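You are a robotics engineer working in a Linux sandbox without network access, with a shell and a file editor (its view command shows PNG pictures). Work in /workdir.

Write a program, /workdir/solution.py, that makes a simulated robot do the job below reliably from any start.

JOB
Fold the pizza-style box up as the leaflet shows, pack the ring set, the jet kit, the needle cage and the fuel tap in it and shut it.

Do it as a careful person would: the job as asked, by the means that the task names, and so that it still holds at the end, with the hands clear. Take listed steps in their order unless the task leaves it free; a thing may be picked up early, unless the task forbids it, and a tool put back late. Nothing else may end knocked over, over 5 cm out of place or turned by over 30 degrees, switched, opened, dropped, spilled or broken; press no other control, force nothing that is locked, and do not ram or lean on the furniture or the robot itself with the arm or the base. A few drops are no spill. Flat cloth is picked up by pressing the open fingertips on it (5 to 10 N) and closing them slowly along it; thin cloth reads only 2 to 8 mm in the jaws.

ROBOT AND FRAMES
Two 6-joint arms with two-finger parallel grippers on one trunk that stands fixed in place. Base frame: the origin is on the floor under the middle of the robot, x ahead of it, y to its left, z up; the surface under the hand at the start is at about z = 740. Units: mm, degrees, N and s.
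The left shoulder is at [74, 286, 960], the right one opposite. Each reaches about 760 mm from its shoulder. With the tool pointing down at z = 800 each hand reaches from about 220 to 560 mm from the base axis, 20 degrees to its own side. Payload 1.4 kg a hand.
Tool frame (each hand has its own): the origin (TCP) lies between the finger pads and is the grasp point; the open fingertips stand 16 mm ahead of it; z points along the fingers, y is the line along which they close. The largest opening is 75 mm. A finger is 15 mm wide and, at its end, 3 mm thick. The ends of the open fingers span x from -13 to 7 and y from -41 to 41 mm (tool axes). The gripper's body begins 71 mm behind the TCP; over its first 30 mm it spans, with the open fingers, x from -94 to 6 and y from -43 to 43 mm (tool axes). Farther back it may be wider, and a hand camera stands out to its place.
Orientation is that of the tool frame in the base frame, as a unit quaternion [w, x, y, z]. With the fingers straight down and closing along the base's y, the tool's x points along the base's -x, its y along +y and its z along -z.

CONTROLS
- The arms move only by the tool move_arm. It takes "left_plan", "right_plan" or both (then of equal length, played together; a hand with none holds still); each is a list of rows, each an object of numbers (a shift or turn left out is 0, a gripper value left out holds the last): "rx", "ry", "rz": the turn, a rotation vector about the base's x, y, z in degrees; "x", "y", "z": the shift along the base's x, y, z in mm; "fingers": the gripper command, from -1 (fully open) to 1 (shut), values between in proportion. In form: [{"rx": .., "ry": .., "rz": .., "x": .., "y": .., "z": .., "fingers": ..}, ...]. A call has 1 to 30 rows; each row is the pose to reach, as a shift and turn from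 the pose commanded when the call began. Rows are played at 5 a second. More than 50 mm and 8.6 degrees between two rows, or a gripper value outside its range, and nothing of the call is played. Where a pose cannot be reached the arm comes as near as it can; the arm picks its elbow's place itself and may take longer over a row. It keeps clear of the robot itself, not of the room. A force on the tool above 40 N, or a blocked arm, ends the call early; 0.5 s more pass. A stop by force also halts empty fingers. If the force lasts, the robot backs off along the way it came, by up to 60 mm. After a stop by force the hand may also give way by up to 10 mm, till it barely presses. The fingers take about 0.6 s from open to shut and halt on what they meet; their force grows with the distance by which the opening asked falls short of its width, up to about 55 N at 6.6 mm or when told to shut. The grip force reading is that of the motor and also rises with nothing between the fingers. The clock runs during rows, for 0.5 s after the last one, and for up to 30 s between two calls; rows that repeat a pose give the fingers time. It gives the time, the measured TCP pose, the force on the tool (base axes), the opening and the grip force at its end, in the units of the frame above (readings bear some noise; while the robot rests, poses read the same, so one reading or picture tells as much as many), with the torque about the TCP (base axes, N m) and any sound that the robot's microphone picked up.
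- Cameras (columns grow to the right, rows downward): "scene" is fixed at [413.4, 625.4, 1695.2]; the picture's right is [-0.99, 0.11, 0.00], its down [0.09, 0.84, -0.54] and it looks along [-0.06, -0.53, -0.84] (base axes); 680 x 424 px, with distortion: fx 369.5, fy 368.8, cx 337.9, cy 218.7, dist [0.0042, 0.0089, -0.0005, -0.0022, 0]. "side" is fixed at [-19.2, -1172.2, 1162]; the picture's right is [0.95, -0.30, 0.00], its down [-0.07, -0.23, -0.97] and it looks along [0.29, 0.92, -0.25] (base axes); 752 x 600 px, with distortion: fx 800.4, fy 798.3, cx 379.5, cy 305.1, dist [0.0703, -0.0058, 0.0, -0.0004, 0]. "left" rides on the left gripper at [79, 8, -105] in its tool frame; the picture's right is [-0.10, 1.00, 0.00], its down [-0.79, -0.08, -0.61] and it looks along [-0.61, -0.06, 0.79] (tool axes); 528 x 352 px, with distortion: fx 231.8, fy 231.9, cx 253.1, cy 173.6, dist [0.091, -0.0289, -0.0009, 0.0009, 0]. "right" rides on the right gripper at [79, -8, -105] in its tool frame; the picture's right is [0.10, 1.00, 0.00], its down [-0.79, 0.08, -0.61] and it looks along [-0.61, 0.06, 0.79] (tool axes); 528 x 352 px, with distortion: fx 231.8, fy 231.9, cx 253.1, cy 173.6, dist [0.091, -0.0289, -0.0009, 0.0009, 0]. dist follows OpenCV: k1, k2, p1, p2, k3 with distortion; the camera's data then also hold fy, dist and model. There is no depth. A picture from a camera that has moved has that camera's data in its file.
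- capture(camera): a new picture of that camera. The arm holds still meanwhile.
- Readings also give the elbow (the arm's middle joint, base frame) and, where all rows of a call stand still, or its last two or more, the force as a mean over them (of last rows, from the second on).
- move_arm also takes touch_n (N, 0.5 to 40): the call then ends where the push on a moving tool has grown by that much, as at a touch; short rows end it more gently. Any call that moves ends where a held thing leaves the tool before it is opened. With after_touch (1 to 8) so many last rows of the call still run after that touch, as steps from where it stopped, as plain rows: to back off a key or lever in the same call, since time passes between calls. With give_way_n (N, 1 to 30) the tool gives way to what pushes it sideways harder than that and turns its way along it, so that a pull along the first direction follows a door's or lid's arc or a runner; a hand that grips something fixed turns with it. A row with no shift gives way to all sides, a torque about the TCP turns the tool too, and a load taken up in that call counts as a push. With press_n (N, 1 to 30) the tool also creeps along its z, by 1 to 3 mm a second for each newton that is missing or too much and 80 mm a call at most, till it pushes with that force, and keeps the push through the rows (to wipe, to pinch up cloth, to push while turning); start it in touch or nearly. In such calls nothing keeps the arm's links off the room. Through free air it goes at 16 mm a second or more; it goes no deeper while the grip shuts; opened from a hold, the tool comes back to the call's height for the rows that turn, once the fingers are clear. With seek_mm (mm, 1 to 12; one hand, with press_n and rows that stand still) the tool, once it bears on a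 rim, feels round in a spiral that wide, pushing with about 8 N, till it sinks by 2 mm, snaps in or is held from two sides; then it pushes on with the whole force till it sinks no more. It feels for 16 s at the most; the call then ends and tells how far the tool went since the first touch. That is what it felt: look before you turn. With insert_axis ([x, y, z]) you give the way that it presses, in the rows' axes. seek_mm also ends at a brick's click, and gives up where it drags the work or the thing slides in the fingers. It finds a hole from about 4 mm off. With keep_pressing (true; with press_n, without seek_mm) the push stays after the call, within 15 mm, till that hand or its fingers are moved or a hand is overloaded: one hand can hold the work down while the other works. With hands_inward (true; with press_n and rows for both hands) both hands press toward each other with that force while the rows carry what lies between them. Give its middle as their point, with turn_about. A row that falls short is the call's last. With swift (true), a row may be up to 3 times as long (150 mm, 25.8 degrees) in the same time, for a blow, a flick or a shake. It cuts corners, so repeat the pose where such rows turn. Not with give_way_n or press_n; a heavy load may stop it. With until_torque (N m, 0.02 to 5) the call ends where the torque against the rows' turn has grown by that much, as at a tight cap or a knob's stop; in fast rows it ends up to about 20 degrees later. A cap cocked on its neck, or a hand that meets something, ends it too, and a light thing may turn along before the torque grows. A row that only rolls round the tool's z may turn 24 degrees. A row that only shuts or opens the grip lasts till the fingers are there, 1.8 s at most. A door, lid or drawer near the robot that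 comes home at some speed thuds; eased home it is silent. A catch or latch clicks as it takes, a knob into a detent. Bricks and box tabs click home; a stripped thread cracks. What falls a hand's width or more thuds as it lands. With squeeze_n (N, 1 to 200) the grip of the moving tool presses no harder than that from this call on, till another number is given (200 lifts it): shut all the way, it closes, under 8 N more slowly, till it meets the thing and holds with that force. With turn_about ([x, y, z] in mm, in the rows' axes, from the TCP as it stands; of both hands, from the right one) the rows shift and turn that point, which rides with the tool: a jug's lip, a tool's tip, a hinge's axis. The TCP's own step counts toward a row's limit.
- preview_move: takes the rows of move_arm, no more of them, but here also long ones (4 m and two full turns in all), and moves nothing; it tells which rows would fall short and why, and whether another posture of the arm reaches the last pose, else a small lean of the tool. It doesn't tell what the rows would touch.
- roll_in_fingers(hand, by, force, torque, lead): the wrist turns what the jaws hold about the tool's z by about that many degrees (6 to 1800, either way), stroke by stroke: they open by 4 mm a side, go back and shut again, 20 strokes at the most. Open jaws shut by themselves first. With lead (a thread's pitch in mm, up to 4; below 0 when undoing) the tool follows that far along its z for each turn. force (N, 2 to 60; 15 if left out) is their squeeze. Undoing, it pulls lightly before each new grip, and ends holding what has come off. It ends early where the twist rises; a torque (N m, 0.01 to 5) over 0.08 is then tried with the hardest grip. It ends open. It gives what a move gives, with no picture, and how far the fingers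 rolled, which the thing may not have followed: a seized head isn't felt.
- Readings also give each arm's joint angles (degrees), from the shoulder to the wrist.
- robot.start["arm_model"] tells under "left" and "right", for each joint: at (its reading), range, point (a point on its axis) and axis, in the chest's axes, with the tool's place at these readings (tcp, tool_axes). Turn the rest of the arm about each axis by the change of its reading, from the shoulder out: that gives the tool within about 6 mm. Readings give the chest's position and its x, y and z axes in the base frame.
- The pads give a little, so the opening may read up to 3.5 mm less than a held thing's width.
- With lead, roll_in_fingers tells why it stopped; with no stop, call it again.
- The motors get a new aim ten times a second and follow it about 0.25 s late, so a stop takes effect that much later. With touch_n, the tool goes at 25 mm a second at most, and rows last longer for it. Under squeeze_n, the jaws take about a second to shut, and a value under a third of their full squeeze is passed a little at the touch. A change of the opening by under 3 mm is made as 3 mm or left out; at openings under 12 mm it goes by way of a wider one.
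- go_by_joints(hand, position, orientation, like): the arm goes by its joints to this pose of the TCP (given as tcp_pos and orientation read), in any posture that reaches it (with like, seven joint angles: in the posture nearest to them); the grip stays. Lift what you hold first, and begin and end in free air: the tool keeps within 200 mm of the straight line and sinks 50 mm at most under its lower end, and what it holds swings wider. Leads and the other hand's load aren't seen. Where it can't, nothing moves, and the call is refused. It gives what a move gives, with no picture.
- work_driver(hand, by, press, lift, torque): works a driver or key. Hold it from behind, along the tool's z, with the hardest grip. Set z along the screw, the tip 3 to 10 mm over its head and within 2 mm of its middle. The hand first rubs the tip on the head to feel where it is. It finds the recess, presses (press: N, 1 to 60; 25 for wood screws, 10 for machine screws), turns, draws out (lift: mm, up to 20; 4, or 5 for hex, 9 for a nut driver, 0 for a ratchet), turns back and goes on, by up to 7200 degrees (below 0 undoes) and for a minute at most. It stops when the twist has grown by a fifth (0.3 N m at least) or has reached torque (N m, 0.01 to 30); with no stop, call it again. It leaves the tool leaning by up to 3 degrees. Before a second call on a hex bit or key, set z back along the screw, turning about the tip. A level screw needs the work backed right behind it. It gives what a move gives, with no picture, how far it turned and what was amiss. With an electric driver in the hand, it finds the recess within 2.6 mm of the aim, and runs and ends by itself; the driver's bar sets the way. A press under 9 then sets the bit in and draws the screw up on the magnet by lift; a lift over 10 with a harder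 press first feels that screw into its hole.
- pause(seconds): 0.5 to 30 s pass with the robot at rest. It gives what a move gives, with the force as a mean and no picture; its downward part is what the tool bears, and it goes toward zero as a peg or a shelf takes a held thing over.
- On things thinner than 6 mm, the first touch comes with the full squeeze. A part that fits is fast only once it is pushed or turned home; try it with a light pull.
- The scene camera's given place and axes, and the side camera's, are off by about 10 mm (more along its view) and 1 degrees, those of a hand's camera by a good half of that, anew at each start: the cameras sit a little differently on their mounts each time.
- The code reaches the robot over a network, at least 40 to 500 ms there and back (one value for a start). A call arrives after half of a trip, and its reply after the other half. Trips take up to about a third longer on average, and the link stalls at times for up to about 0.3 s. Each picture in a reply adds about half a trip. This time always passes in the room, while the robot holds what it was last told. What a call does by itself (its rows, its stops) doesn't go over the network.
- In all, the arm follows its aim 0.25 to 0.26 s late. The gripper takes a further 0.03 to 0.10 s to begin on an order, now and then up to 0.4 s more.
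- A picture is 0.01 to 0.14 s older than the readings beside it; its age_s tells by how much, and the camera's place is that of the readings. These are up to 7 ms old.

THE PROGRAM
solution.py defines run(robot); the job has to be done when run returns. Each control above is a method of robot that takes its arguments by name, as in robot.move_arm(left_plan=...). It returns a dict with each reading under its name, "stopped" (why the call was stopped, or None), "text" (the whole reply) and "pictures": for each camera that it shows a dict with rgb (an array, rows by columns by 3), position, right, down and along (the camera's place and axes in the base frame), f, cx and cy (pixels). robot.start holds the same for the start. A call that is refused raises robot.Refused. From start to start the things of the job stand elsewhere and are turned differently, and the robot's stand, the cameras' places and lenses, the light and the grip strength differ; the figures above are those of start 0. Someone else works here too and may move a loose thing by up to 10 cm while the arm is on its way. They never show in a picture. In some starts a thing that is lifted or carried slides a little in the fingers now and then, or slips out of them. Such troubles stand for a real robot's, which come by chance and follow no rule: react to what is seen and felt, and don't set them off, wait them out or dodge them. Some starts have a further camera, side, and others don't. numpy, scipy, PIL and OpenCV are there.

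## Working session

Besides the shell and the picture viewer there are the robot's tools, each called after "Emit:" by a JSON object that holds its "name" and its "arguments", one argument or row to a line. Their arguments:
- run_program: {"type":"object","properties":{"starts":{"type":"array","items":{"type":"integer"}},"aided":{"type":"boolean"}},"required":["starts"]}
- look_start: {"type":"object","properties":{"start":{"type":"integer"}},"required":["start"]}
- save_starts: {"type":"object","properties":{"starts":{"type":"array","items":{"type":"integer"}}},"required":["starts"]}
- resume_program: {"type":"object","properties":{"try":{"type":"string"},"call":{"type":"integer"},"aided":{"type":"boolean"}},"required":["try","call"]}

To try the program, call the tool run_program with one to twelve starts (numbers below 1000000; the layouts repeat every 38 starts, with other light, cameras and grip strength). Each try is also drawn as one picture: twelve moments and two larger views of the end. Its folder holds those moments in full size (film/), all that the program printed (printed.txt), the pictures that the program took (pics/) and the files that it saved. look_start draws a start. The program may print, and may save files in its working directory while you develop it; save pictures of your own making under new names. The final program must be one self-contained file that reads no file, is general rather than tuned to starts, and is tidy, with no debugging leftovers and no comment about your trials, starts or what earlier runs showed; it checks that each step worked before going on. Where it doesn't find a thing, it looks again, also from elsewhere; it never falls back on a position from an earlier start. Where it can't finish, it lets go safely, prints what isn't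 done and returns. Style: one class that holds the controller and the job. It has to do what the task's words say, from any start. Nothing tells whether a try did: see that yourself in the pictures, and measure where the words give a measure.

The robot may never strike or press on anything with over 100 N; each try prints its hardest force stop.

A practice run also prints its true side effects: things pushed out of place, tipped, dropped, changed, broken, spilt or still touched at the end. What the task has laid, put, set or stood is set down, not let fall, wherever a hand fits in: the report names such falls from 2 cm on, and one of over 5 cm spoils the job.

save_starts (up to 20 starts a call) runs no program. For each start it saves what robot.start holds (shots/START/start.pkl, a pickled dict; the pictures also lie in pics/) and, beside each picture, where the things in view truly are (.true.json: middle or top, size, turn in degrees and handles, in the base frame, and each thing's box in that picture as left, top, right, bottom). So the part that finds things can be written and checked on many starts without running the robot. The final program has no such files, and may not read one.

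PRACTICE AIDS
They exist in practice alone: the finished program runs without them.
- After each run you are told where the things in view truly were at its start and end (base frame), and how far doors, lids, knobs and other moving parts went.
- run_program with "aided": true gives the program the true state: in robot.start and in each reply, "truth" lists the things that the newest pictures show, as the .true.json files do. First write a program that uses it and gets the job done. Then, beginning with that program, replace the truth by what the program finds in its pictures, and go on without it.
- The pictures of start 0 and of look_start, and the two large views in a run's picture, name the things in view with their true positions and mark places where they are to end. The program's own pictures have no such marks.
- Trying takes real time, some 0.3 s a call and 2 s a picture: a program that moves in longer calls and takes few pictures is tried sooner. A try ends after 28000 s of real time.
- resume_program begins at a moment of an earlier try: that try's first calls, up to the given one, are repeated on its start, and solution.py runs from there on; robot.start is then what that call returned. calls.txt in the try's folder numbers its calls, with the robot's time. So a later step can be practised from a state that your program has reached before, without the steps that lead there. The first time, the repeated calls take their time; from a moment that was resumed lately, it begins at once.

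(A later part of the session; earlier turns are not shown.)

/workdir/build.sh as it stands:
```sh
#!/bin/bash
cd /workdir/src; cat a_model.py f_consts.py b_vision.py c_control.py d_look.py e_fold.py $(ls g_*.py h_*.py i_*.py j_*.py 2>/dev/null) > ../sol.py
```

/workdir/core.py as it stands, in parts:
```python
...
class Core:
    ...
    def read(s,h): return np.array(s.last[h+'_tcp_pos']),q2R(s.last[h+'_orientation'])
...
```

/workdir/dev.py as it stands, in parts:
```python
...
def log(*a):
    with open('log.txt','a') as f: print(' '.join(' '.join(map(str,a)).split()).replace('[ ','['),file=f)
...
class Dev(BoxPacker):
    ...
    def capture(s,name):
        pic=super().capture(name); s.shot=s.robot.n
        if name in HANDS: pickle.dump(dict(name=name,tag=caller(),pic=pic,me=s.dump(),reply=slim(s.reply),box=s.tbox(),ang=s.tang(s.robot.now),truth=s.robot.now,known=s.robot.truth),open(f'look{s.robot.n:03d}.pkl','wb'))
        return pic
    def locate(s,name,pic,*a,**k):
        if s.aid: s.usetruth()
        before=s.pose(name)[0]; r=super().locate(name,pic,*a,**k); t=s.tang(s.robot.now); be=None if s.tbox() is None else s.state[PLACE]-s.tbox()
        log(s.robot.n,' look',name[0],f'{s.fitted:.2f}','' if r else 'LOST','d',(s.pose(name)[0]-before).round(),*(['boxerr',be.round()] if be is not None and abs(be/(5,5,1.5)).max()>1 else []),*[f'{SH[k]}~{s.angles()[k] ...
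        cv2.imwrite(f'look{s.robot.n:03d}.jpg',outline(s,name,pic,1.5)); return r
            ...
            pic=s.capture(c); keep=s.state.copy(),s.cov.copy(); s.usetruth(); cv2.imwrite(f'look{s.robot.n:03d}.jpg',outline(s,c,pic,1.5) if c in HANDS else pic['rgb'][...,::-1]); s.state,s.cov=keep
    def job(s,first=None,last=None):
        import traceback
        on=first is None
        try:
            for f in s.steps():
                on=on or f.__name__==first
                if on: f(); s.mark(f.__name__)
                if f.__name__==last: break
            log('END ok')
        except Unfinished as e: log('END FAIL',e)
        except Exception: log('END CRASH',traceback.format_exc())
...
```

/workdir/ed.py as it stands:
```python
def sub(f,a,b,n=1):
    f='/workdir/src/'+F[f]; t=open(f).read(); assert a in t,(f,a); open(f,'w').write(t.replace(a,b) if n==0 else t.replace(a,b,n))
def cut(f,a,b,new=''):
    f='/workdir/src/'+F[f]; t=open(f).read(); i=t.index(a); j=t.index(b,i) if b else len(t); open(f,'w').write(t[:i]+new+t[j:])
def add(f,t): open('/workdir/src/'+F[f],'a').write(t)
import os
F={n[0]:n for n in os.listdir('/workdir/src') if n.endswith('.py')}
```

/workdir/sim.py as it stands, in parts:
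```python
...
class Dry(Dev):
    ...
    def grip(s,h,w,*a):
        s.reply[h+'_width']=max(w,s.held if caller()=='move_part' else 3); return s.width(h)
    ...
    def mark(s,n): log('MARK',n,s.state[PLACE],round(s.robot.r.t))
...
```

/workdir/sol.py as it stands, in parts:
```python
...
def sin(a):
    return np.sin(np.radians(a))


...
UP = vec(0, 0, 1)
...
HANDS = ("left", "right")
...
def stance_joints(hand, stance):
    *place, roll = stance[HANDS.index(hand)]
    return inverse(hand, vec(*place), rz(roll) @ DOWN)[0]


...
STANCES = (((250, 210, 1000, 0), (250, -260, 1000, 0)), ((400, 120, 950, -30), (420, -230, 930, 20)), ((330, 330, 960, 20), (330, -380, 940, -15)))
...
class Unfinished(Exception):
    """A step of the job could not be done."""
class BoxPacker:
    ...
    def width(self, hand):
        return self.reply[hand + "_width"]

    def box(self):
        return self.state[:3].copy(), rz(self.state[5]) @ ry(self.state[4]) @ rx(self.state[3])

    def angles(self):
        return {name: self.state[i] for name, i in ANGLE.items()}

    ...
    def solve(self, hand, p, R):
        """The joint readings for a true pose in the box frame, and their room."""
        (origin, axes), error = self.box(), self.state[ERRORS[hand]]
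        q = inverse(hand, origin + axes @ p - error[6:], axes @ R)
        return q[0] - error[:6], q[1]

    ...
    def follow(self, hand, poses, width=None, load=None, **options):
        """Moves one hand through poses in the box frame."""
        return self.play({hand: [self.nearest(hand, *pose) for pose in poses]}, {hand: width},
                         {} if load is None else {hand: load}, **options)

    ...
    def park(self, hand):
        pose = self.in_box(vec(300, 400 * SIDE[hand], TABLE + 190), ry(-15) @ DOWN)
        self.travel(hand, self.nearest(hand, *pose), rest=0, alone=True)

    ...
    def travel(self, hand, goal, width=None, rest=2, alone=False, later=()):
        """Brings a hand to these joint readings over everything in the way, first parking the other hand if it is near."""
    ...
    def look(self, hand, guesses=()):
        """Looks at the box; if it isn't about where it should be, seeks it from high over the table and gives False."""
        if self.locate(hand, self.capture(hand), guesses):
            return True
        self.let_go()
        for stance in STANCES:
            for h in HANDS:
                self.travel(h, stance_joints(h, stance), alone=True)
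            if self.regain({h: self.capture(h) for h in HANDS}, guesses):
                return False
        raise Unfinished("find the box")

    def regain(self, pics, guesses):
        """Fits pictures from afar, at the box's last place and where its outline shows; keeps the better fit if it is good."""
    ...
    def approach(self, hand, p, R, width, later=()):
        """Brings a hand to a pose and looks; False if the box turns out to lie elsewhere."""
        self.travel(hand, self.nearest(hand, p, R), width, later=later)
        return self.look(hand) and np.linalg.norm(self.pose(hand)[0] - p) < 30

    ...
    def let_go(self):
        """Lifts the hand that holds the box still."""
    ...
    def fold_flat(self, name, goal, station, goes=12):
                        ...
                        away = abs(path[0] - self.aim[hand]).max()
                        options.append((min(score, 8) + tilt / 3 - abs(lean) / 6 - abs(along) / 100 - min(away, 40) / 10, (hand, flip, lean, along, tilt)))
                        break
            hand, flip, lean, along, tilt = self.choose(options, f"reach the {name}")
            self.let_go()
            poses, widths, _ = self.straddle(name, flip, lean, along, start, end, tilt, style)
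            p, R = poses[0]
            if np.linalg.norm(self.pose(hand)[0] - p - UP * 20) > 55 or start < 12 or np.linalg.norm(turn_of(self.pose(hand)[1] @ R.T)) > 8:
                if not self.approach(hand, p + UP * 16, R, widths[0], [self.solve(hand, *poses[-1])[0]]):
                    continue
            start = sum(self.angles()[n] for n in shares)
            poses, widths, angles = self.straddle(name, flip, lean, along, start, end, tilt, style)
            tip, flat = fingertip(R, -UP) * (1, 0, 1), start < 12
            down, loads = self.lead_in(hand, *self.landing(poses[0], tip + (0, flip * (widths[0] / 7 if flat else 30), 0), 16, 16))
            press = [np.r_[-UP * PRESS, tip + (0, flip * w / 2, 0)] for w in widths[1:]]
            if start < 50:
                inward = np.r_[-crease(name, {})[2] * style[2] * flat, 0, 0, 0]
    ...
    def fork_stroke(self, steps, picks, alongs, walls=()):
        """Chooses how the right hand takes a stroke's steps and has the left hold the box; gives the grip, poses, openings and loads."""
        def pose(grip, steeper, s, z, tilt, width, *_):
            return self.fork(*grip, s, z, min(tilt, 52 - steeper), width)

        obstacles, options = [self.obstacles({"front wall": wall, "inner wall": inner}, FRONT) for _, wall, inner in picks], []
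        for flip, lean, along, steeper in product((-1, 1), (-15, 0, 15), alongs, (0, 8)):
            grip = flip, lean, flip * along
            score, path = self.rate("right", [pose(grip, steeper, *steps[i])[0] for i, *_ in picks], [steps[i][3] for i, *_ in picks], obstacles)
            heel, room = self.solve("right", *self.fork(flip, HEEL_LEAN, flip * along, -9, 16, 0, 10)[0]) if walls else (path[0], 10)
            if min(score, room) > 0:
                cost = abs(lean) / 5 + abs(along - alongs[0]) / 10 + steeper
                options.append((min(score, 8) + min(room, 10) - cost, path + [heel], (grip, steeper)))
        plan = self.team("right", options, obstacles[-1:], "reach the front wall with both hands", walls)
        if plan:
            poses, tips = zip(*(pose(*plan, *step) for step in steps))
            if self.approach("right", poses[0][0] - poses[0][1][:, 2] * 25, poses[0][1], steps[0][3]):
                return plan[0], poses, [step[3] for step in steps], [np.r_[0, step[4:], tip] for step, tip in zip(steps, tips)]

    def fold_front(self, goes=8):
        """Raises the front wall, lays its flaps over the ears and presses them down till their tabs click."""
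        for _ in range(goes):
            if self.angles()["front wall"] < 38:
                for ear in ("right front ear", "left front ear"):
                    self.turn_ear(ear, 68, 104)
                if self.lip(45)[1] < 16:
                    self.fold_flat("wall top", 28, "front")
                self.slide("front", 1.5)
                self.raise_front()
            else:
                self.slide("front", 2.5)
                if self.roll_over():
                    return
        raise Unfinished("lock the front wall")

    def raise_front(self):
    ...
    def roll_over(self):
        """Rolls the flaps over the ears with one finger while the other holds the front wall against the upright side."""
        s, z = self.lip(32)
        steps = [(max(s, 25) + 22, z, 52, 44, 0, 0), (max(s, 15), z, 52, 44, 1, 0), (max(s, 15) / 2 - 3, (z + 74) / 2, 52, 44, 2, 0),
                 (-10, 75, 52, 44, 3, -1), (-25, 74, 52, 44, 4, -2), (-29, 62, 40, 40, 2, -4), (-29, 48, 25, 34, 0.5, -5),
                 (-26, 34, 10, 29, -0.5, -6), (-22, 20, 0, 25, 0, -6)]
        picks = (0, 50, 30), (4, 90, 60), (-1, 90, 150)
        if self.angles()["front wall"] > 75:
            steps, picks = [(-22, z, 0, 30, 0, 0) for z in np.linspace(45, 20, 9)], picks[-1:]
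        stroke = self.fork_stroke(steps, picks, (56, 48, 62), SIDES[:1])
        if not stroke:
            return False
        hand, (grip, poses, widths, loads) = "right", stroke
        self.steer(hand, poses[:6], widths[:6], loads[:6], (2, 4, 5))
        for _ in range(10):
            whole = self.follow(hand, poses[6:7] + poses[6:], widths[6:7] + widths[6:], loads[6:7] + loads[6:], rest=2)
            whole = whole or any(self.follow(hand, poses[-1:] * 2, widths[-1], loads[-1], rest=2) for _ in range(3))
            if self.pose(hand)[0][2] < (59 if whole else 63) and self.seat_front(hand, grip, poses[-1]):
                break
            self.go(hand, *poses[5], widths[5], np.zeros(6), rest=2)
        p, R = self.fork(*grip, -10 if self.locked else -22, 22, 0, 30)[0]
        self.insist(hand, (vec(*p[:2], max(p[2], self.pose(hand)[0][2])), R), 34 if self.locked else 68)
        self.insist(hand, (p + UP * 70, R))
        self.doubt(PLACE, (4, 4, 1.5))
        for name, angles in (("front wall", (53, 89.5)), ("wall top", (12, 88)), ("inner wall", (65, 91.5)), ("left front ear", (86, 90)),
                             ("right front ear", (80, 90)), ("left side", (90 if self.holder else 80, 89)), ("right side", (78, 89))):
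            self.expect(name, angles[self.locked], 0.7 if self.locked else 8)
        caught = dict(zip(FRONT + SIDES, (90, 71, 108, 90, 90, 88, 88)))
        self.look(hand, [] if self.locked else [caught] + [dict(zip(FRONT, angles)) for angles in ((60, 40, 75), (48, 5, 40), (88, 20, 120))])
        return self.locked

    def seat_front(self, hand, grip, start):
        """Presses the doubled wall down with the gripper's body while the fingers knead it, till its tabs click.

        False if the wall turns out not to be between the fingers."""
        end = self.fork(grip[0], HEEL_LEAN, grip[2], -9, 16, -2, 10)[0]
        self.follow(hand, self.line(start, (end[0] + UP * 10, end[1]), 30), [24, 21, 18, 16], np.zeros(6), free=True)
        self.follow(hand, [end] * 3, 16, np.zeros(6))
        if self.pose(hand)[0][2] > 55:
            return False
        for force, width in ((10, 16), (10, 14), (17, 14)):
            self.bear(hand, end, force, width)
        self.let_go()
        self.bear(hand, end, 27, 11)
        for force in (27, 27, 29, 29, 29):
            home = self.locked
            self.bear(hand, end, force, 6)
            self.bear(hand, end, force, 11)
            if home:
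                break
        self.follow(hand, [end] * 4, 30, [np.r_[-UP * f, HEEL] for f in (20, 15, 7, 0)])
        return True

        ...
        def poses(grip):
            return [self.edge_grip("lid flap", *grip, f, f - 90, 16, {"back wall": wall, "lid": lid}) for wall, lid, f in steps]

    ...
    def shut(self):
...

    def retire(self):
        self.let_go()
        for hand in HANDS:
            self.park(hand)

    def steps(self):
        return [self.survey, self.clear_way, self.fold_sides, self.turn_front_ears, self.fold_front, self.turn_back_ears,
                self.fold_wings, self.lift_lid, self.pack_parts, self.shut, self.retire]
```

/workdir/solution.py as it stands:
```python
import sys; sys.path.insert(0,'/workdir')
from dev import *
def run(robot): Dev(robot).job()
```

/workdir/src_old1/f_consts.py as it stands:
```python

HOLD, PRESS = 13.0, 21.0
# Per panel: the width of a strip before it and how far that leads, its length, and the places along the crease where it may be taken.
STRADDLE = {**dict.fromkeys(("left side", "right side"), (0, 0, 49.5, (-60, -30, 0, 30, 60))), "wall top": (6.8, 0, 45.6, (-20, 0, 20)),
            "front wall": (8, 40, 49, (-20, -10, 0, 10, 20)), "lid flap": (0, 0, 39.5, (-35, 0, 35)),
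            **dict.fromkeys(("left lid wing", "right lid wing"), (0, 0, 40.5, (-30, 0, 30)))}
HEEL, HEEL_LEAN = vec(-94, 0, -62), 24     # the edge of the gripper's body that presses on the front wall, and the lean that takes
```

View /workdir/v/m.png

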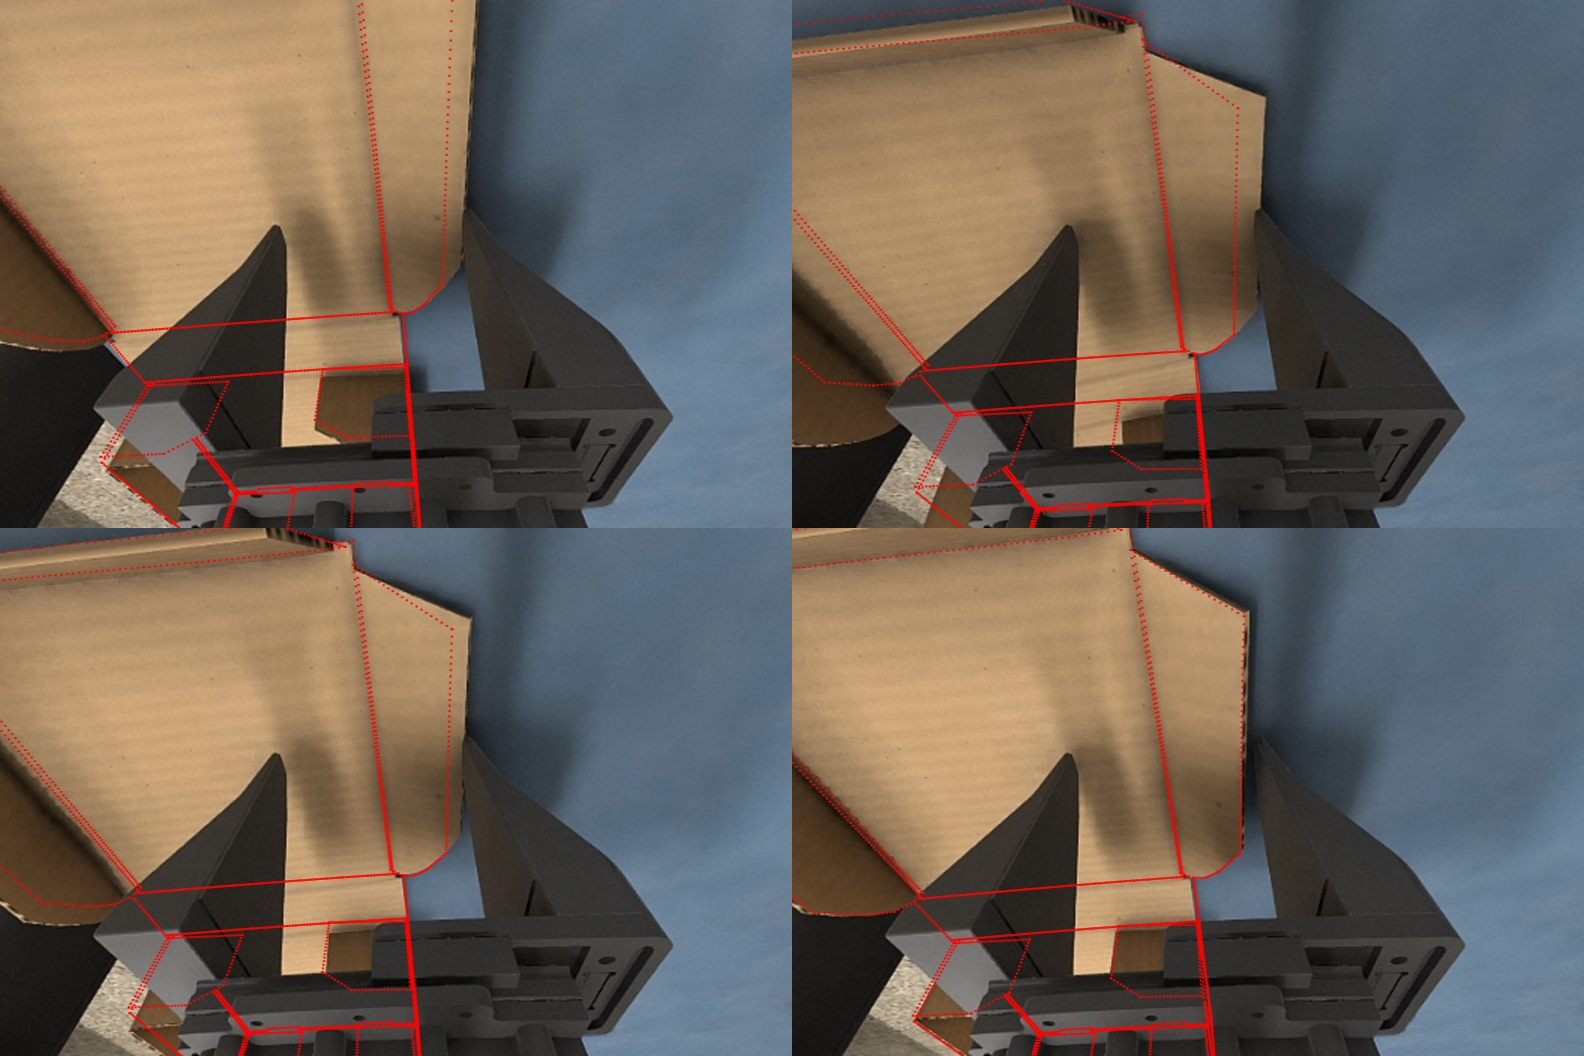

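```bash
cd /workdir; cat src/h_lid.py; sed -n '1,/def straddle/p' src/e_fold.py; cat src/f_consts.py
```

```text
    def raise_lid(self):
        """Takes the lid by its flap and stands it up with the back wall."""
        flap = self.angles()["lid flap"]
        steps = [(a, 8 * min(1, a / 40), max(60, flap - a)) for a in np.linspace(0, 64, 13)]

        def poses(grip):
            return [self.edge_grip("lid flap", *grip, f, f - 90, 16, {"back wall": wall, "lid": lid}) for wall, lid, f in steps]

        picks = 0, 6, 12
        obstacles = [self.obstacles(dict(zip(("back wall", "lid", "lid flap"), steps[i])), ["lid flap", "lid"]) for i in picks]
        options = []
        for hand, *grip in product(["left"], (-1, 1), (-30, -15, 0, 15, 30), (0,)):
            score, path = self.rate(hand, [poses(grip)[i] for i in picks], 20, obstacles)
            if score > 0:
                options.append((score - abs(grip[1]) / 10, (hand, tuple(grip))))
        hand, grip = self.choose(options, "reach the lid's flap")
        self.hold_down("right", vec(0, -45, CARD), rx(20) @ DOWN)
        if self.take_wall(hand, "lid flap", grip):
            self.follow(hand, poses(grip)[1:], rest=2)
            self.follow(hand, poses(grip)[-2:4:-1])
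        p, R = self.pose(hand)
        self.follow(hand, [(p - R[:, 2] * z, R) for z in (0, 0, 15, 35, 55)], 30, free=True, squeeze_n=200)
        for name, angle, spread in (("back wall", 18, 8), ("lid", 2, 4), ("lid flap", 64, 6)):
            self.expect(name, angle, spread)
        self.look(hand, [{"back wall": a} for a in (0, 35)])

    def pointer(self, tip, tilt, roll):
        """The pose whose fingertips lie at a place, pointing down and by the tilt toward the lid's crease."""
        R = rx(tilt) @ rz(roll) @ DOWN
        return tip - R @ (0, 0, TIP), R

    def on_lid(self, wall, lid, reach, off):
        """The place so far along the lid from its crease and so far off its outer face."""
        middle, _, out, up = crease("lid", {"back wall": wall})
        return middle + (out * cos(lid) + up * sin(lid)) * reach + (out * sin(lid) - up * cos(lid)) * (off + CARD / 2)

    def pusher(self, total, low=65, off=0):
        """The pose that pushes on the lid's back when the two creases add up to an angle; once the lid is up, so far from its crease."""
        wall = np.interp(total, (0, 40, 115), (0, 40, 90))
        reach = np.interp(total, (20, 45, 75), (148, 120, low))
        tip = self.on_lid(wall, total - wall, reach, off + np.interp(total, (20, 50), (12, 3)))
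        return self.pointer(tip, -np.interp(total, (25, 45, 80, 130), (58, 65, 65, 30)), 0)

    def get_behind(self):
        """Puts the left hand's fingers under the lid's end."""
        p, R = self.pusher(12, off=9)
        self.travel("left", self.nearest("left", p + (0, 45, 5), R), 0)
        self.go("left", p, R, free=True)

    def stand_lid(self, low):
        """Pushes the back wall upright, so that it and the lid stay well up."""
        if self.holder != "right":
            self.hold_down("right", vec(0, -45, CARD), rx(20) @ DOWN)
        self.get_behind()
        self.follow("left", [self.pusher(a, low) for a in np.linspace(18, 116, 14)])
        p, R = self.pusher(12, off=9)
        self.follow("left", [self.pusher(a, low) for a in np.linspace(110, 18, 11)] + [(p, R), (p + (0, 45, 5), R)], free=True)
        self.let_go()
        p, R = self.pose("right")
        self.follow("right", [(p + UP * 25, R), (p + (0, 10, 60), R), (p + (0, 30, 90), R)], rest=2, free=True)
        self.doubt(PLACE, (4, 4, 1.5))
        self.expect("back wall", 33, 7)
        self.expect("lid", 3, 5)
        self.look("right", [{"back wall": wall, "lid": lid} for wall, lid in ((15, 2), (15, 28), (30, 28))])

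    def clamp(self, lid, width=OPEN):
        """The pose with one fingertip on the lid and, when wide open, the other behind the back wall."""
        front = self.on_lid(90, lid, 65, 2)
        R = rx(-np.degrees(np.arccos((96 - front[1]) / OPEN)) if width == OPEN else -38) @ DOWN
        return front - R @ (0, -width / 2, TIP), R

    def lower_lid(self, low):
        """Pushes the lid over while the right hand stops the box; True if it came down till the flap hangs before the box."""
        self.get_behind()
        self.holder = "left"
        if not self.approach("right", *self.pointer(vec(0, -115, 45), 50, 0), 0):
            return False
        self.go("right", *self.pointer(vec(0, -97, 36), 50, 0), free=True)
        self.follow("left", [self.pusher(a, low) for a in np.linspace(18, 122, 14)])
        lids, widths = (38, 44, 50, 56, 62, 68, 72), (15, 30, 45, 60, OPEN, OPEN, OPEN)
        self.follow("left", [self.clamp(*step) for step in zip(lids, widths)], widths)
        self.follow("right", [self.pointer(vec(0, y, z), tilt, 0) for y, z, tilt in ((-105, 42, 45), (-115, 55, 37), (-115, 62, 30), (-110, 62, 25))], free=True)
        return self.pose("left")[0][2] < self.clamp(72)[0][2] + 13

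    def tuck_flap(self):
        """Steers the flap in behind the front wall with the right hand while the left one presses the lid down."""
        self.steer("right", [self.pointer(vec(0, y, 62), 25, 0) for y in (-100, -90, -82, -76, -74)], [0] * 5,
                   [vec(0, f, 0, 0, 0, TIP) for f in (0, 1.2, 2.4, 4, 4)], (3,))
        self.follow("left", [self.clamp(a) for a in (75, 78, 81)], load=[vec(0, 0, -f, 0, -37, TIP) for f in (3, 6, 9)])
        self.go("right", *self.pointer(vec(0, -120, 85), 25, 0), load=np.zeros(6))
        self.follow("left", [self.clamp(a) for a in (84, 87, 90)], load=vec(0, 0, -9, 0, -37, TIP))
        self.go("right", *self.pointer(vec(0, -70, 80), 20, 0))
        poses, loads = self.landing(self.pointer(vec(0, -70, 53), 20, 0), vec(0, 0, TIP), 14, 22)
        self.follow("right", poses, load=loads, rest=3)
        self.follow("right", [self.pointer(vec(0, -70 - z, 53 + z), 20, 0) for z in (0, 0, 10, 30, 60)], load=np.zeros(6))

    def shut(self):
        for low in (65, 50, 40):
            self.slide("lid", 2.5)
            if self.lower_lid(low):
                self.tuck_flap()
            if self.holder:
                (p, R), self.holder = self.pose("left", self.aim["left"]), None
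                self.follow("left", [(p + vec(0, 0.4 + z / 200, 1) * z, R) for z in (0, 5, 15, 30, 60, 95, 130)], load=np.zeros(6), rest=3)
            self.travel("right", self.nearest("right", *self.pointer(vec(0, -110, 150), 20, 0)), 40)
            self.doubt(PLACE, (5, 8, 2))
            for name, angle in (("back wall", 87), ("lid", 90), ("lid flap", 88)):
                self.expect(name, angle, 10)
            sprung = [(87, 90, 20), (87, 78, 70), *((wall, lid, 70) for wall in (25, 40, 60) for lid in (5, 30, 50))]
            self.look("right", [dict(zip(("back wall", "lid", "lid flap"), angles)) for angles in sprung])
            if min(self.angles()["back wall"], self.angles()["lid"]) > 82 and self.angles()["lid flap"] > 60:
                return
        raise Unfinished("shut the lid")

    # ------------------------------------------------------------ folding

    def choose(self, options, what):
        """The best of (score, option) pairs."""
        if not options:
            raise Unfinished(what)
        return max(options, key=lambda pair: pair[0])[1]

    def leanings(self, hand, p, leans=(0, 15, 30), rolls=range(-105, 106, 30), swings=(0,)):
        """Tool axes for a hand at p: leaning out along the arm, swung across it and rolled, each with a small cost."""
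        origin, axes = self.box()
        arm = origin + axes @ p - vec(60, 300 * SIDE[hand], 0)
        for lean, swing, roll in product(leans, swings, rolls):
            yield (axes.T @ rz(atan(arm[1], arm[0])) @ ry(-lean) @ rx(swing) @ rz(roll) @ DOWN,
                   (abs(lean) + abs(swing)) / 30 + abs(roll) / 100)

    def holds(self, hand, obstacles, walls):
        """The ways in which a hand can hold the box still, by one of these walls or else by pressing on it.

        Each is a score, the balls where the hand is and where it is sent, and what to do."""
        found = []

        def add(score, q, load, action):
            if score > 0:
                found.append((score, *(np.concatenate(part) for part in zip(balls(hand, q), balls(hand, q + self.give(hand, q, load)))), action))

        for wall in walls:
            near = [self.obstacles({}, [n for n in NAMES if wall in lineage(n) or n in FRONT])]
            for grip in product((-1, 1), (-30, -15, 0, 15, 30), (-55, -25, 0, 25, 55)):
                score, path = self.rate(hand, [self.edge_grip(wall, *grip, 92, 6 * (not self.locked))], 30, near + obstacles, 8)
                add(score / 2 - abs(grip[1]) / 15, path[0], vec(0, 0, -8, 0, 0, 0), partial(self.hold_wall, hand, wall, grip))
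        for spot in () if walls else product((-45, 0, 45), (-55, -20, 20, 55, 115, 170), [CARD]):
            for R, cost in self.leanings(hand, spot, swings=(-15, 0, 15)):
                tip = fingertip(R, -UP)
                score, path = self.rate(hand, [(spot - R @ tip, R)], 0, obstacles, HOLD)
                add(score / 2 - cost - abs(spot[1]) / 40, path[0], np.r_[-UP * HOLD, tip], partial(self.hold_down, hand, vec(*spot), R))
        if self.holder == hand and bool(walls) == (self.width(hand) > 1.2):
            if walls or self.rate(hand, [self.pose(hand, self.aim[hand])], 0, obstacles)[0] > 2:
                add(7 - abs(self.pose(hand)[0][1]) / 40 * (not walls), self.aim[hand], self.load[hand], lambda: True)
        return found

    def team(self, hand, strokes, obstacles, what, walls=()):
        """Picks a hand's stroke from (score, joint path, plan) and sets the other hand to hold the box for it."""
        holds, pairs = self.holds(OTHER[hand], obstacles, walls), []
        for score, path, plan in strokes if holds else ():
            scores, centres, radii = (np.array(part) for part in list(zip(*holds))[:3])
            own, size = (np.concatenate(part) for part in zip(*(balls(hand, q) for q in path)))
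            gap = (cdist(centres.reshape(-1, 3), own) - size - radii.reshape(-1, 1)).reshape(len(holds), -1).min(1)
            total = score + scores + np.minimum(gap, 45) / 3 - 100 * (gap < 25)
            if total.max() > -50:
                pairs.append((total.max(), (holds[total.argmax()][3], plan, gap[total.argmax()])))
        hold, plan, _ = self.choose(pairs, what)
        return plan if hold() else None

    def hold_down(self, hand, spot, R):
        """Presses the card on the table with shut fingers."""
        self.let_go()
        tip = fingertip(R, -UP)
        self.travel(hand, self.nearest(hand, spot - R @ tip + UP * 16, R), 0, rest=0)
        poses, loads = self.landing((spot - R @ tip, R), tip, HOLD, 16)
        self.follow(hand, poses, load=loads, rest=0)
        self.holder = hand
        return True

    def hold_wall(self, hand, name, grip):
        """Grips a wall, stands it upright and presses it on the table."""
        self.let_go()
        held = self.take_wall(hand, name, grip)
        self.holder = hand
        if not held:
            self.let_go()
            return False
        pose = self.pose(hand) if self.locked else self.edge_grip(name, *grip, 93, 8)
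        self.follow(hand, [pose] * 3, load=[vec(0, 0, -f, 0, 0, 10) for f in (0, 4, 8)])
        if not self.locked:
            self.expect(name, 90, 2)
            self.expect("left front ear", 88, 6)
        self.doubt(PLACE, (3, 3, 1))
        return True

    def landing(self, pose, at, force, height):
        """Poses and loads that set the tool down gently from a height and then press with a force."""
        heights, forces = np.arange(height - 6, 0, -5), [*np.arange(0, min(force, 4), 1.3), *np.arange(4, force, 4), force]
        return ([(pose[0] + UP * z, pose[1]) for z in heights] + [pose] * len(forces),
                [np.r_[-UP * f, at] for f in [0] * len(heights) + forces])

    def let_go(self):
        """Lifts the hand that holds the box still."""
        if self.holder:
            hand, self.holder = self.holder, None
            p, R = self.pose(hand, self.aim[hand])
            if 1.2 < self.width(hand) < 20:
                self.follow(hand, [(p, R)], load=np.zeros(6), rest=0)
                self.grip(hand, 32)
                if not self.locked:
                    self.expect("left side", 78, 5)
            self.follow(hand, [(p + UP * z, R) for z in (0, 25, 40)], load=np.zeros(6), rest=0)

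    def edge_grip(self, name, flip, lean, along, a, tilt, depth=12, angles={}):
        """The pose that holds a wall standing at this angle by its faces, with the tool tilted inward over its crease."""
        middle, axis, out, up = crease(name, angles)
        pointing = out * sin(tilt) - up * cos(tilt)
        closing = flip * np.cross(axis, pointing)
        R = np.c_[np.cross(closing, pointing), closing, pointing] @ ry(lean)
        tip = fingertip(R, pointing) * (1, 0, 1)
        return middle + axis * along + (out * cos(a) + up * sin(a)) * (STRADDLE.get(name, (0, 49))[1] - depth) - R @ tip, R

    def ear_grip(self, name, flip, wall, a, lean=0):
        """The pose that holds an ear by its faces, for this angle of its wall and of the ear."""
        middle, axis, out, up = crease(name, {PANELS[name][0]: wall})
        closing = flip * unit((up * cos(a) - out * sin(a)) * (1, 1, 0))
        return (middle + (out * cos(a) + up * sin(a)) * 38 + axis * np.sign(axis[2]) * 24,
                np.c_[np.cross(UP, closing), closing, -UP] @ ry(lean))

    def turn_ear(self, name, low, high, goes=5):
        """Grips an ear and turns it in well past its place, till it stays between two angles."""
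        hand, wall, full = "right" if "front" in name else "left", PANELS[name][0], np.interp(low, (70, 86), (141, 176))
        for go in range(goes + 1):
            slope, start, options = self.angles()[wall], self.angles()[name], []
            if low <= start <= high:
                return
            if go == goes:
                raise Unfinished(f"turn in the {name}")
            full += 6 * (low - 15 < start < low)
            for end in (full, 130) if start < 55 else (full,) if start < low else (low - 22,):
                picks = np.linspace(start, min(end, 168), 7)
                obstacles = [self.obstacles({name: a, wall: 88}, [name, wall]) for a in picks]
                for flip, lean in product((-1, 1), (-24, -12, 0, 12, 24)):
                    score, path = self.rate(hand, [self.ear_grip(name, flip, slope if a == start else 87, a, lean) for a in picks], 3, obstacles)
                    if score > 0 and abs(np.diff(path, axis=0)).max() < 60:
                        cost = min(abs(path[0] - self.aim[hand]).max(), 60) / 20 + abs(lean) / 6 + (full - end) / 6
                        options.append((score - cost, path, (flip, lean, end, path)))
            plan = self.team(hand, options, obstacles[-1:], f"reach the {name}", SIDES * self.locked)
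            if plan is None:
                continue
            flip, lean, end, path = plan
            p, R = self.ear_grip(name, flip, slope, start, lean)
            if not self.approach(hand, p + UP * 34, R, 34, path):
                continue
            slope, start = self.angles()[wall], self.angles()[name]
            p, R = self.ear_grip(name, flip, slope, start, lean)
            self.follow(hand, [(p + UP * z, R) for z in (26, 16, 7, 0)], free=True)
            self.grip(hand, 0, 30)
            angles = [*np.linspace(start, end, 2 + int(abs(end - start) / 8))[1:], end]
            self.follow(hand, [self.ear_grip(name, flip, 88, a, lean) for a in angles])
            rest = 0.55 * end if end > start else low + 6
            self.follow(hand, [self.ear_grip(name, flip, 89, a, lean) for a in np.linspace(end, rest, 2 + int(abs(end - rest) / 8))[1:]])
            p, R = self.pose(hand)
            self.follow(hand, [(p + UP * z, R) for z in (0, 0, 0, 15, 35, 55)], [0, 26], np.zeros(6), free=True, squeeze_n=200)
            self.doubt(PLACE, (3, 3, 1))
            self.expect(name, min(rest - 4, 88), 8)
            if not self.locked:
                self.expect(wall, slope, 5)
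            self.look(hand, [{name: a} for a in range(0, 110, 13)])

    def take_wall(self, hand, name, grip, tilt=0):
        """Comes down over a raised wall's edge and grips it."""
        def pose():
            a = self.angles()[name]
            return self.edge_grip(name, *grip, a + tilt / 3, np.clip(a - 90, -10, 0) + tilt)

        if not self.approach(hand, pose()[0] + UP * 35, pose()[1], 34):
            return False
        p, R = pose()
        self.follow(hand, [(p - R[:, 2] * z, R) for z in (26, 16, 7, 0)], free=True)
        return self.grip(hand, 0, 30) > 1.2

    def slide(self, station, slack=1, goes=5):
        """Slides and turns the box to a station by one of its raised sides."""
        goal = self.station(station)

        def carried(pose, share):
            miss = (goal - self.state[PLACE]) * share
            return rz(miss[2]) @ pose[0] + self.box()[1].T @ vec(*miss[:2], 0), rz(miss[2]) @ pose[1]

        for _ in range(goes):
            if np.linalg.norm((goal - self.state[PLACE]) / (12, 18, 5)) < slack:
                return
            options = []
            for name in (n for n in SIDES if self.angles()[n] > 55):
                a = self.angles()[name]
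                obstacles = [self.obstacles({}, [n for n in NAMES if name in lineage(n)]), self.obstacles(dict.fromkeys(CREASES, 0))]
                for hand, tilt, *grip in product(HANDS, (0, 22), (-1, 1), (-30, -15, 0, 15, 30), (-50, -25, 0, 25, 50)):
                    pose = self.edge_grip(name, *grip, a + tilt / 3, np.clip(a - 90, -10, 0) + tilt)
                    for share in (1, 0.6, 0.3):
                        score, path = self.rate(hand, [pose, carried(pose, share)], 30, obstacles)
                        if score > 2 and abs(path[1] - path[0]).max() < 120:
                            cost = abs(grip[1]) / 8 + abs(grip[2] - 25) / 30 + abs(path[0] - self.aim[hand]).max() / 30 + tilt
                            options.append((score + 30 * share - cost, (hand, name, grip, tilt, share, path)))
                        if score > 2 or len(path) < 2:
                            break
            hand, name, grip, tilt, share, path = self.choose(options, "move the box")
            self.let_go()
            self.make_room(hand, path)
            if self.take_wall(hand, name, grip, tilt):
                p, R = self.pose(hand)
                end = carried((p + UP * 3, R), share)
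                self.follow(hand, [(p + UP * 3, R)] + self.line((p + UP * 3, R), end, 20) + [(end[0] - UP * 3, end[1])], free=True)
                (p1, R1), (origin, axes) = self.pose(hand), self.box()
                swing = turn_of(R1 @ R.T)[2]
                self.state[PLACE] += (*(axes @ (p1 - rz(swing) @ p))[:2], swing)
            p, R = self.pose(hand)
            self.grip(hand, 30)
            self.follow(hand, [(p + UP * z, R) for z in (15, 35, 55)], free=True)
            self.doubt(PLACE, (6, 6, 3))
            self.doubt(ANGLE[name], 0 if self.locked else 4)
            self.look(hand)
        raise Unfinished("move the box to where it can be folded")

    def straddle(self, name, flip, lean, along, start, end, tilt, style):

HOLD, PRESS = 13.0, 21.0
# Per panel: the width of a strip before it, its length, and the places along the crease where it may be taken.
STRADDLE = {**dict.fromkeys(("left side", "right side"), (0, 49.5, (-60, -30, 0, 30, 60))), "wall top": (6.8, 45.6, (-20, 0, 20)),
            "lid flap": (0, 41, (-35, 0, 35)), **dict.fromkeys(("left lid wing", "right lid wing"), (0, 41, (-30, 0, 30)))}
HEEL, HEEL_LEAN = vec(-94, 0, -62), 24     # the edge of the gripper's body that presses on the front wall, and the lean that takes

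SURE, LIKELY = 0.68, 0.44                   # the fits from which a part counts as found, and as worth a closer look
# Where the left and the right hand look at the table from: place and roll.
STANCES = (((250, 210, 1000, 0), (250, -260, 1000, 0)), ((400, 120, 950, -30), (420, -230, 930, 20)), ((330, 330, 960, 20), (330, -380, 940, -15)))
# Ways to lift a flat panel: the inner fingertip's distance from the crease, the tool's tilt, its push inward, and where the load lies.
STYLES = ((14, -3, 4, (0.18, 0.3)), (52, -2.4, 0, (0.18, 0.3)), (52, -2.4, 4, (0.2, 0.3, 0.4)))
PAD = vec(-3, 0, 7)                         # the middle of what the fingers hold a part with
# Where the box is best worked on, near to and far from the robot.
STATIONS = {"front": ((365, -55, 10), (445, -145, -6)), "back": ((380, 85, -6), (445, 140, 1)), "lid": ((380, 10, -8), (445, 0, -8)),
            "right back ear": ((380, 85, -4), (445, 45, 12)), "left back ear": ((380, 85, -6), (445, 60, -14))}
SIDES = ("left side", "right side")
FRONT = ("front wall", "wall top", "inner wall", "left front ear", "right front ear")
```

```bash
cd /workdir; cat > /tmp/e1.py <<'E'
from ed import *
sub('e','if not self.approach(hand, p + UP * 16, R, widths[0], [self.solve(hand, *poses[-1])[0]]):','if not self.approach(hand, p + UP * (16 + 40 * sin(start)), R, widths[0], [self.solve(hand, *poses[-1])[0]]):')
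sub('g','cost = abs(lean) / 5 +','cost = abs(lean) / 3 +')
sub('g','''        for _ in range(10):
            whole = self.follow(hand, poses[6:7] + poses[6:], widths[6:7] + widths[6:], loads[6:7] + loads[6:], rest=2)
            whole = whole or any(self.follow(hand, poses[-1:] * 2, widths[-1], loads[-1], rest=2) for _ in range(3))
''','''        for extra in (0, 0, 0, 1, 2, 3, 4, 5, 6, 7):
            harder = [load - np.r_[UP * extra, 0, 0, 0] for load in loads[6:7] + loads[6:]]
            whole = self.follow(hand, poses[6:7] + poses[6:], widths[6:7] + widths[6:], harder, rest=2)
            whole = whole or any(self.follow(hand, poses[-1:] * 2, widths[-1], loads[-1], rest=2) for _ in range(3))
''')
sub('g','''        for _ in range(goes):
            if self.angles()["front wall"] < 38:''','''        for go in range(goes + 1):
            if self.locked:
                return
            if go == goes:
                raise Unfinished("lock the front wall")
            if self.angles()["front wall"] < 38:''')
sub('g','''                if self.roll_over():
                    return
        raise Unfinished("lock the front wall")
''','''                self.roll_over()
''')
sub('g','''        if not stroke:
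            return False
        hand, (grip''','''        if not stroke:
            return
        hand, (grip''')
sub('g','''        return self.locked

    def seat_front''','''
    def seat_front''')
sub('d','''        if self.locate(hand, self.capture(hand), guesses):
            return True
        self.let_go()
        for stance in STANCES:
            for h in HANDS:
                self.travel(h, stance_joints(h, stance), alone=True)
            if self.regain({h: self.capture(h) for h in HANDS}, guesses):
                return False
        raise Unfinished("find the box")
''','''        seen = self.locate(hand, self.capture(hand), guesses) > 0
        if not seen:
            self.search(guesses)
        return seen

    def search(self, guesses=()):
        """Lets go of the box and seeks it from one stance after the other."""
        self.let_go()
        for stance in STANCES:
            for hand in HANDS:
                self.travel(hand, stance_joints(hand, stance), alone=True)
            if self.regain({hand: self.capture(hand) for hand in HANDS}, guesses):
                return
        raise Unfinished("find the box")
''')
cut('j','    def retire(self):',None,'''    def retire(self):
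        """Lets go of the card and takes both hands well clear."""
        self.let_go()
        for hand in HANDS:
            if 1.2 < self.width(hand) < 10:
                self.grip(hand, 30)
            self.park(hand)

    def attempt(self, *actions):
        """Does these actions and tells whether they came to their end."""
        try:
            for action in actions:
                action()
            return True
        except Exception as trouble:
            print("Could not", trouble if isinstance(trouble, Unfinished) else f"go on: {trouble!r}")
            return False

    def steps(self):
        return {"find the blank and the parts": self.survey, "make room for the blank": self.clear_way,
                "fold the sides up": self.fold_sides, "turn the front ears in": self.turn_front_ears,
                "fold and lock the front wall": self.fold_front, "turn the back ears in": self.turn_back_ears,
                "fold the lid's wings and flap": self.fold_wings, "raise the back wall and the lid": self.lift_lid,
                "pack the parts": self.pack_parts, "shut the box": self.shut}

    def work(self):
        """Takes the steps in their order; one that fails is taken once more after a new look at the box."""
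        left = self.steps()
        for words, step in self.steps().items():
            if not (self.attempt(step) or self.attempt(self.search, step)):
                break
            del left[words]
        self.attempt(self.retire)
        print("Not done: " + "; ".join(left) + "." if left else "The box is folded, packed and shut.")


def run(robot):
    BoxPacker(robot).work()
''')
import re
d=open('dev.py').read()
a=d.index('    def job(s,first=None,last=None):')
d=d[:a]+'''    def attempt(s,*actions):
        import traceback
        try:
            for f in actions: f()
            s.mark(f.__name__); s.ok=getattr(s,'ok',[])+[f.__name__]; return True
        except Unfinished as e: log('FAIL',f.__name__,e)
        except Exception: log('CRASH',traceback.format_exc())
        return False
    def job(s,first=None,last=None):
        on=first is None
        for f in s.steps().values():
            on=on or f.__name__==first
            if on and not (s.attempt(f) or s.attempt(s.search,f)): log('END FAIL',f.__name__); s.attempt(s.retire); return
            if f.__name__==last: return log('END ok')
        s.attempt(s.retire); log('END ok')
'''
open('dev.py','w').write(d)
E
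python3 /tmp/e1.py; cat sim.py; cat /tmp/dry.txt
```

```text
"""kinematic stand-in for the robot: checks that the planning code runs"""
from dev import *
import glob
class Fake:
    class Refused(Exception): pass
    def __init__(s,n):
        s.start=pickle.load(open(f'/workdir/shots/{n}/start.pkl','rb')); s.start['truth']=[t for f in glob.glob(f'/workdir/shots/{n}/pics/*.true.json') for t in json.load(open(f))['things']]; s.t=0; s.lay=n
class Dry(Dev):
    aid=False; held=3
    def play(s,paths,widths={},loads={},rest=1,**k):
        tag=caller(); s.reply=dict(s.reply); s.robot.r.t+=.8+.2*(rest+max(map(len,paths.values()))); s.reply['t']=s.robot.r.t; s.locked=s.locked or tag=='seat_front'
        for h,P in paths.items():
            jump=abs(np.diff([s.aim[h],*P],axis=0)).max()
            p,R=forward(h,P[-1])[:2]; s.aim[h]=P[-1]; s.reply[h+'_tcp_pos']=p; s.reply[h+'_orientation']=np.roll(Rotation.from_matrix(R).as_quat(),1)
            if widths.get(h) is not None and tag!='set_down': s.reply[h+'_width']=min(75,np.ravel(widths[h])[-1])
            if h in loads: s.load[h]=np.atleast_2d(loads[h])[-1]
            m=min((np.minimum(q-LIMITS[:,0],LIMITS[:,1]-q)).min() for q in P); g=min(gap_between(balls(h,q),balls(OTHER[h],s.aim[OTHER[h]])) for q in P); O=s.obstacles(); clr=min(s.clearance(h,q,s.width(h),O) for q in P[:-2] or P)
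            log(f'{s.robot.r.t:.0f}',tag,h,len(P),s.pose(h)[0].round(),P[-1].round(),'room',round(m),'gap',round(g),'clr',round(clr),'jump',round(jump),'!!'*bool(m<0 or g<15 or jump>30 or tag=='travel' and clr<0))
        return True
    def look(s,*a,**k): s.robot.r.t+=1; return True
    def gauge(s,*a): pass
    def fold_flat(s,name,goal,*a):
        if name=="wall top": s.state[ANGLE[name]]=12
        try: super().fold_flat(name,goal,*a)
        except Unfinished as e:
            if 'reach' in str(e): raise
    def expect(s,n,a,sp): super().expect(n,a+5*(n in STRADDLE or 'ear' in n)*(sp>6),sp)
    def grip(s,h,w,*a):
        s.reply[h+'_width']=max(w,s.held if caller()=='move_part' else 3); return s.width(h)
    def plan_move(s,*a):
        p=super().plan_move(*a); s.held=p and p[1]; return p
    def sight(s,n,*a): return .9,s.parts[n].copy(),0
    def survey(s):
        s.spread(STANCES[1]); s.load_tab()
    def load_tab(s):
        import os; f=f'/workdir/v/tab{s.robot.r.lay}.pkl'
        s.state[PLACE]=s.tbox(); T=s.robot.truth; s.parts={k:vec(*T[k]['centre'][:2],T[k]['yaw']) for k in PARTS}
        if os.path.exists(f): d=pickle.load(open(f,'rb')); s.table,s.leaflet=d['table'],d['leaflet']
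        else: s.table=vec(260 if s.robot.r.lay==29 else 200,min(-400,min(p[1] for p in s.parts.values())-90))
        s.room=d['room'] if os.path.exists(f) and 'room' in d else grid(s.table+45,(700,0),15).reshape(-1,2)
    def snap(s,*a): pass
    trial_sight=trial_over=snap
    def mark(s,n): log('MARK',n,s.state[PLACE],round(s.robot.r.t))
def one(n):
    import os; os.makedirs(f'/tmp/d{n}',exist_ok=True); os.chdir(f'/tmp/d{n}'); open('log.txt','w'); t=time.time(); s=Dry(Fake(n)); s.job()
    L=open('log.txt').read().split('\n'); M=[l for l in L if l.startswith('MARK')]
    return f"{n} {time.time()-t:.0f}s {M[-1] if M else ''} {[l[-400:] for l in L if l.startswith('END')]} !!={[' '.join(l.split()[1:3])+' '+l[l.index('room'):-3] for l in L if l.endswith('!!')][:4]}"
if __name__=='__main__':
    import sys; from multiprocessing import Pool
    with Pool(2) as p:
        for r in p.imap(one,list(map(int,sys.argv[1:]))): print(r,flush=True)
0 24s MARK retire [380. 10. -8.] 657 ['END ok'] !!=[]
1 24s MARK retire [380. 10. -8.] 639 ['END ok'] !!=[]
2 25s MARK retire [380. 10. -8.] 656 ['END ok'] !!=[]
3 24s MARK retire [380. 10. -8.] 650 ['END ok'] !!=[]
4 23s MARK retire [380. 10. -8.] 633 ['END ok'] !!=[]
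5 24s MARK retire [380. 10. -8.] 672 ['END ok'] !!=[]
6 25s MARK retire [380. 10. -8.] 678 ['END ok'] !!=[]
7 23s MARK retire [380. 10. -8.] 627 ['END ok'] !!=[]
8 23s MARK retire [380. 10. -8.] 655 ['END ok'] !!=[]
9 23s MARK retire [380. 10. -8.] 674 ['END ok'] !!=[]
```

```bash
cd /workdir; ./build.sh; python3 -c "import sol"; while pgrep -f "sim.py 0 1" >/dev/null; do sleep 5; done; cut -c1-200 /tmp/dry.txt | grep -v "END ok'\] !!=\[\]"; OMP_NUM_THREADS=1 python3 sim.py 3 14
cat > mkbatch.sh <<'E'
#!/bin/bash
# one-file practice version: the program plus the logging wrapper
cd /workdir; ./build.sh
( sed '/^def run(robot):/,$d' sol.py; sed -e '/^from sol import/d' -e 's/^import sol,/import /' dev.py; echo 'def run(robot): Dev(robot).job()' ) > solution.py
python3 -c "import solution"
E
chmod +x mkbatch.sh; ./mkbatch.sh; wc solution.py
```

```text
3 24s MARK retire [380. 10. -8.] 651 ['END ok'] !!=[]
14 24s MARK retire [380. 10. -8.] 647 ['END ok'] !!=[]
  1982  15279 115982 solution.py
```

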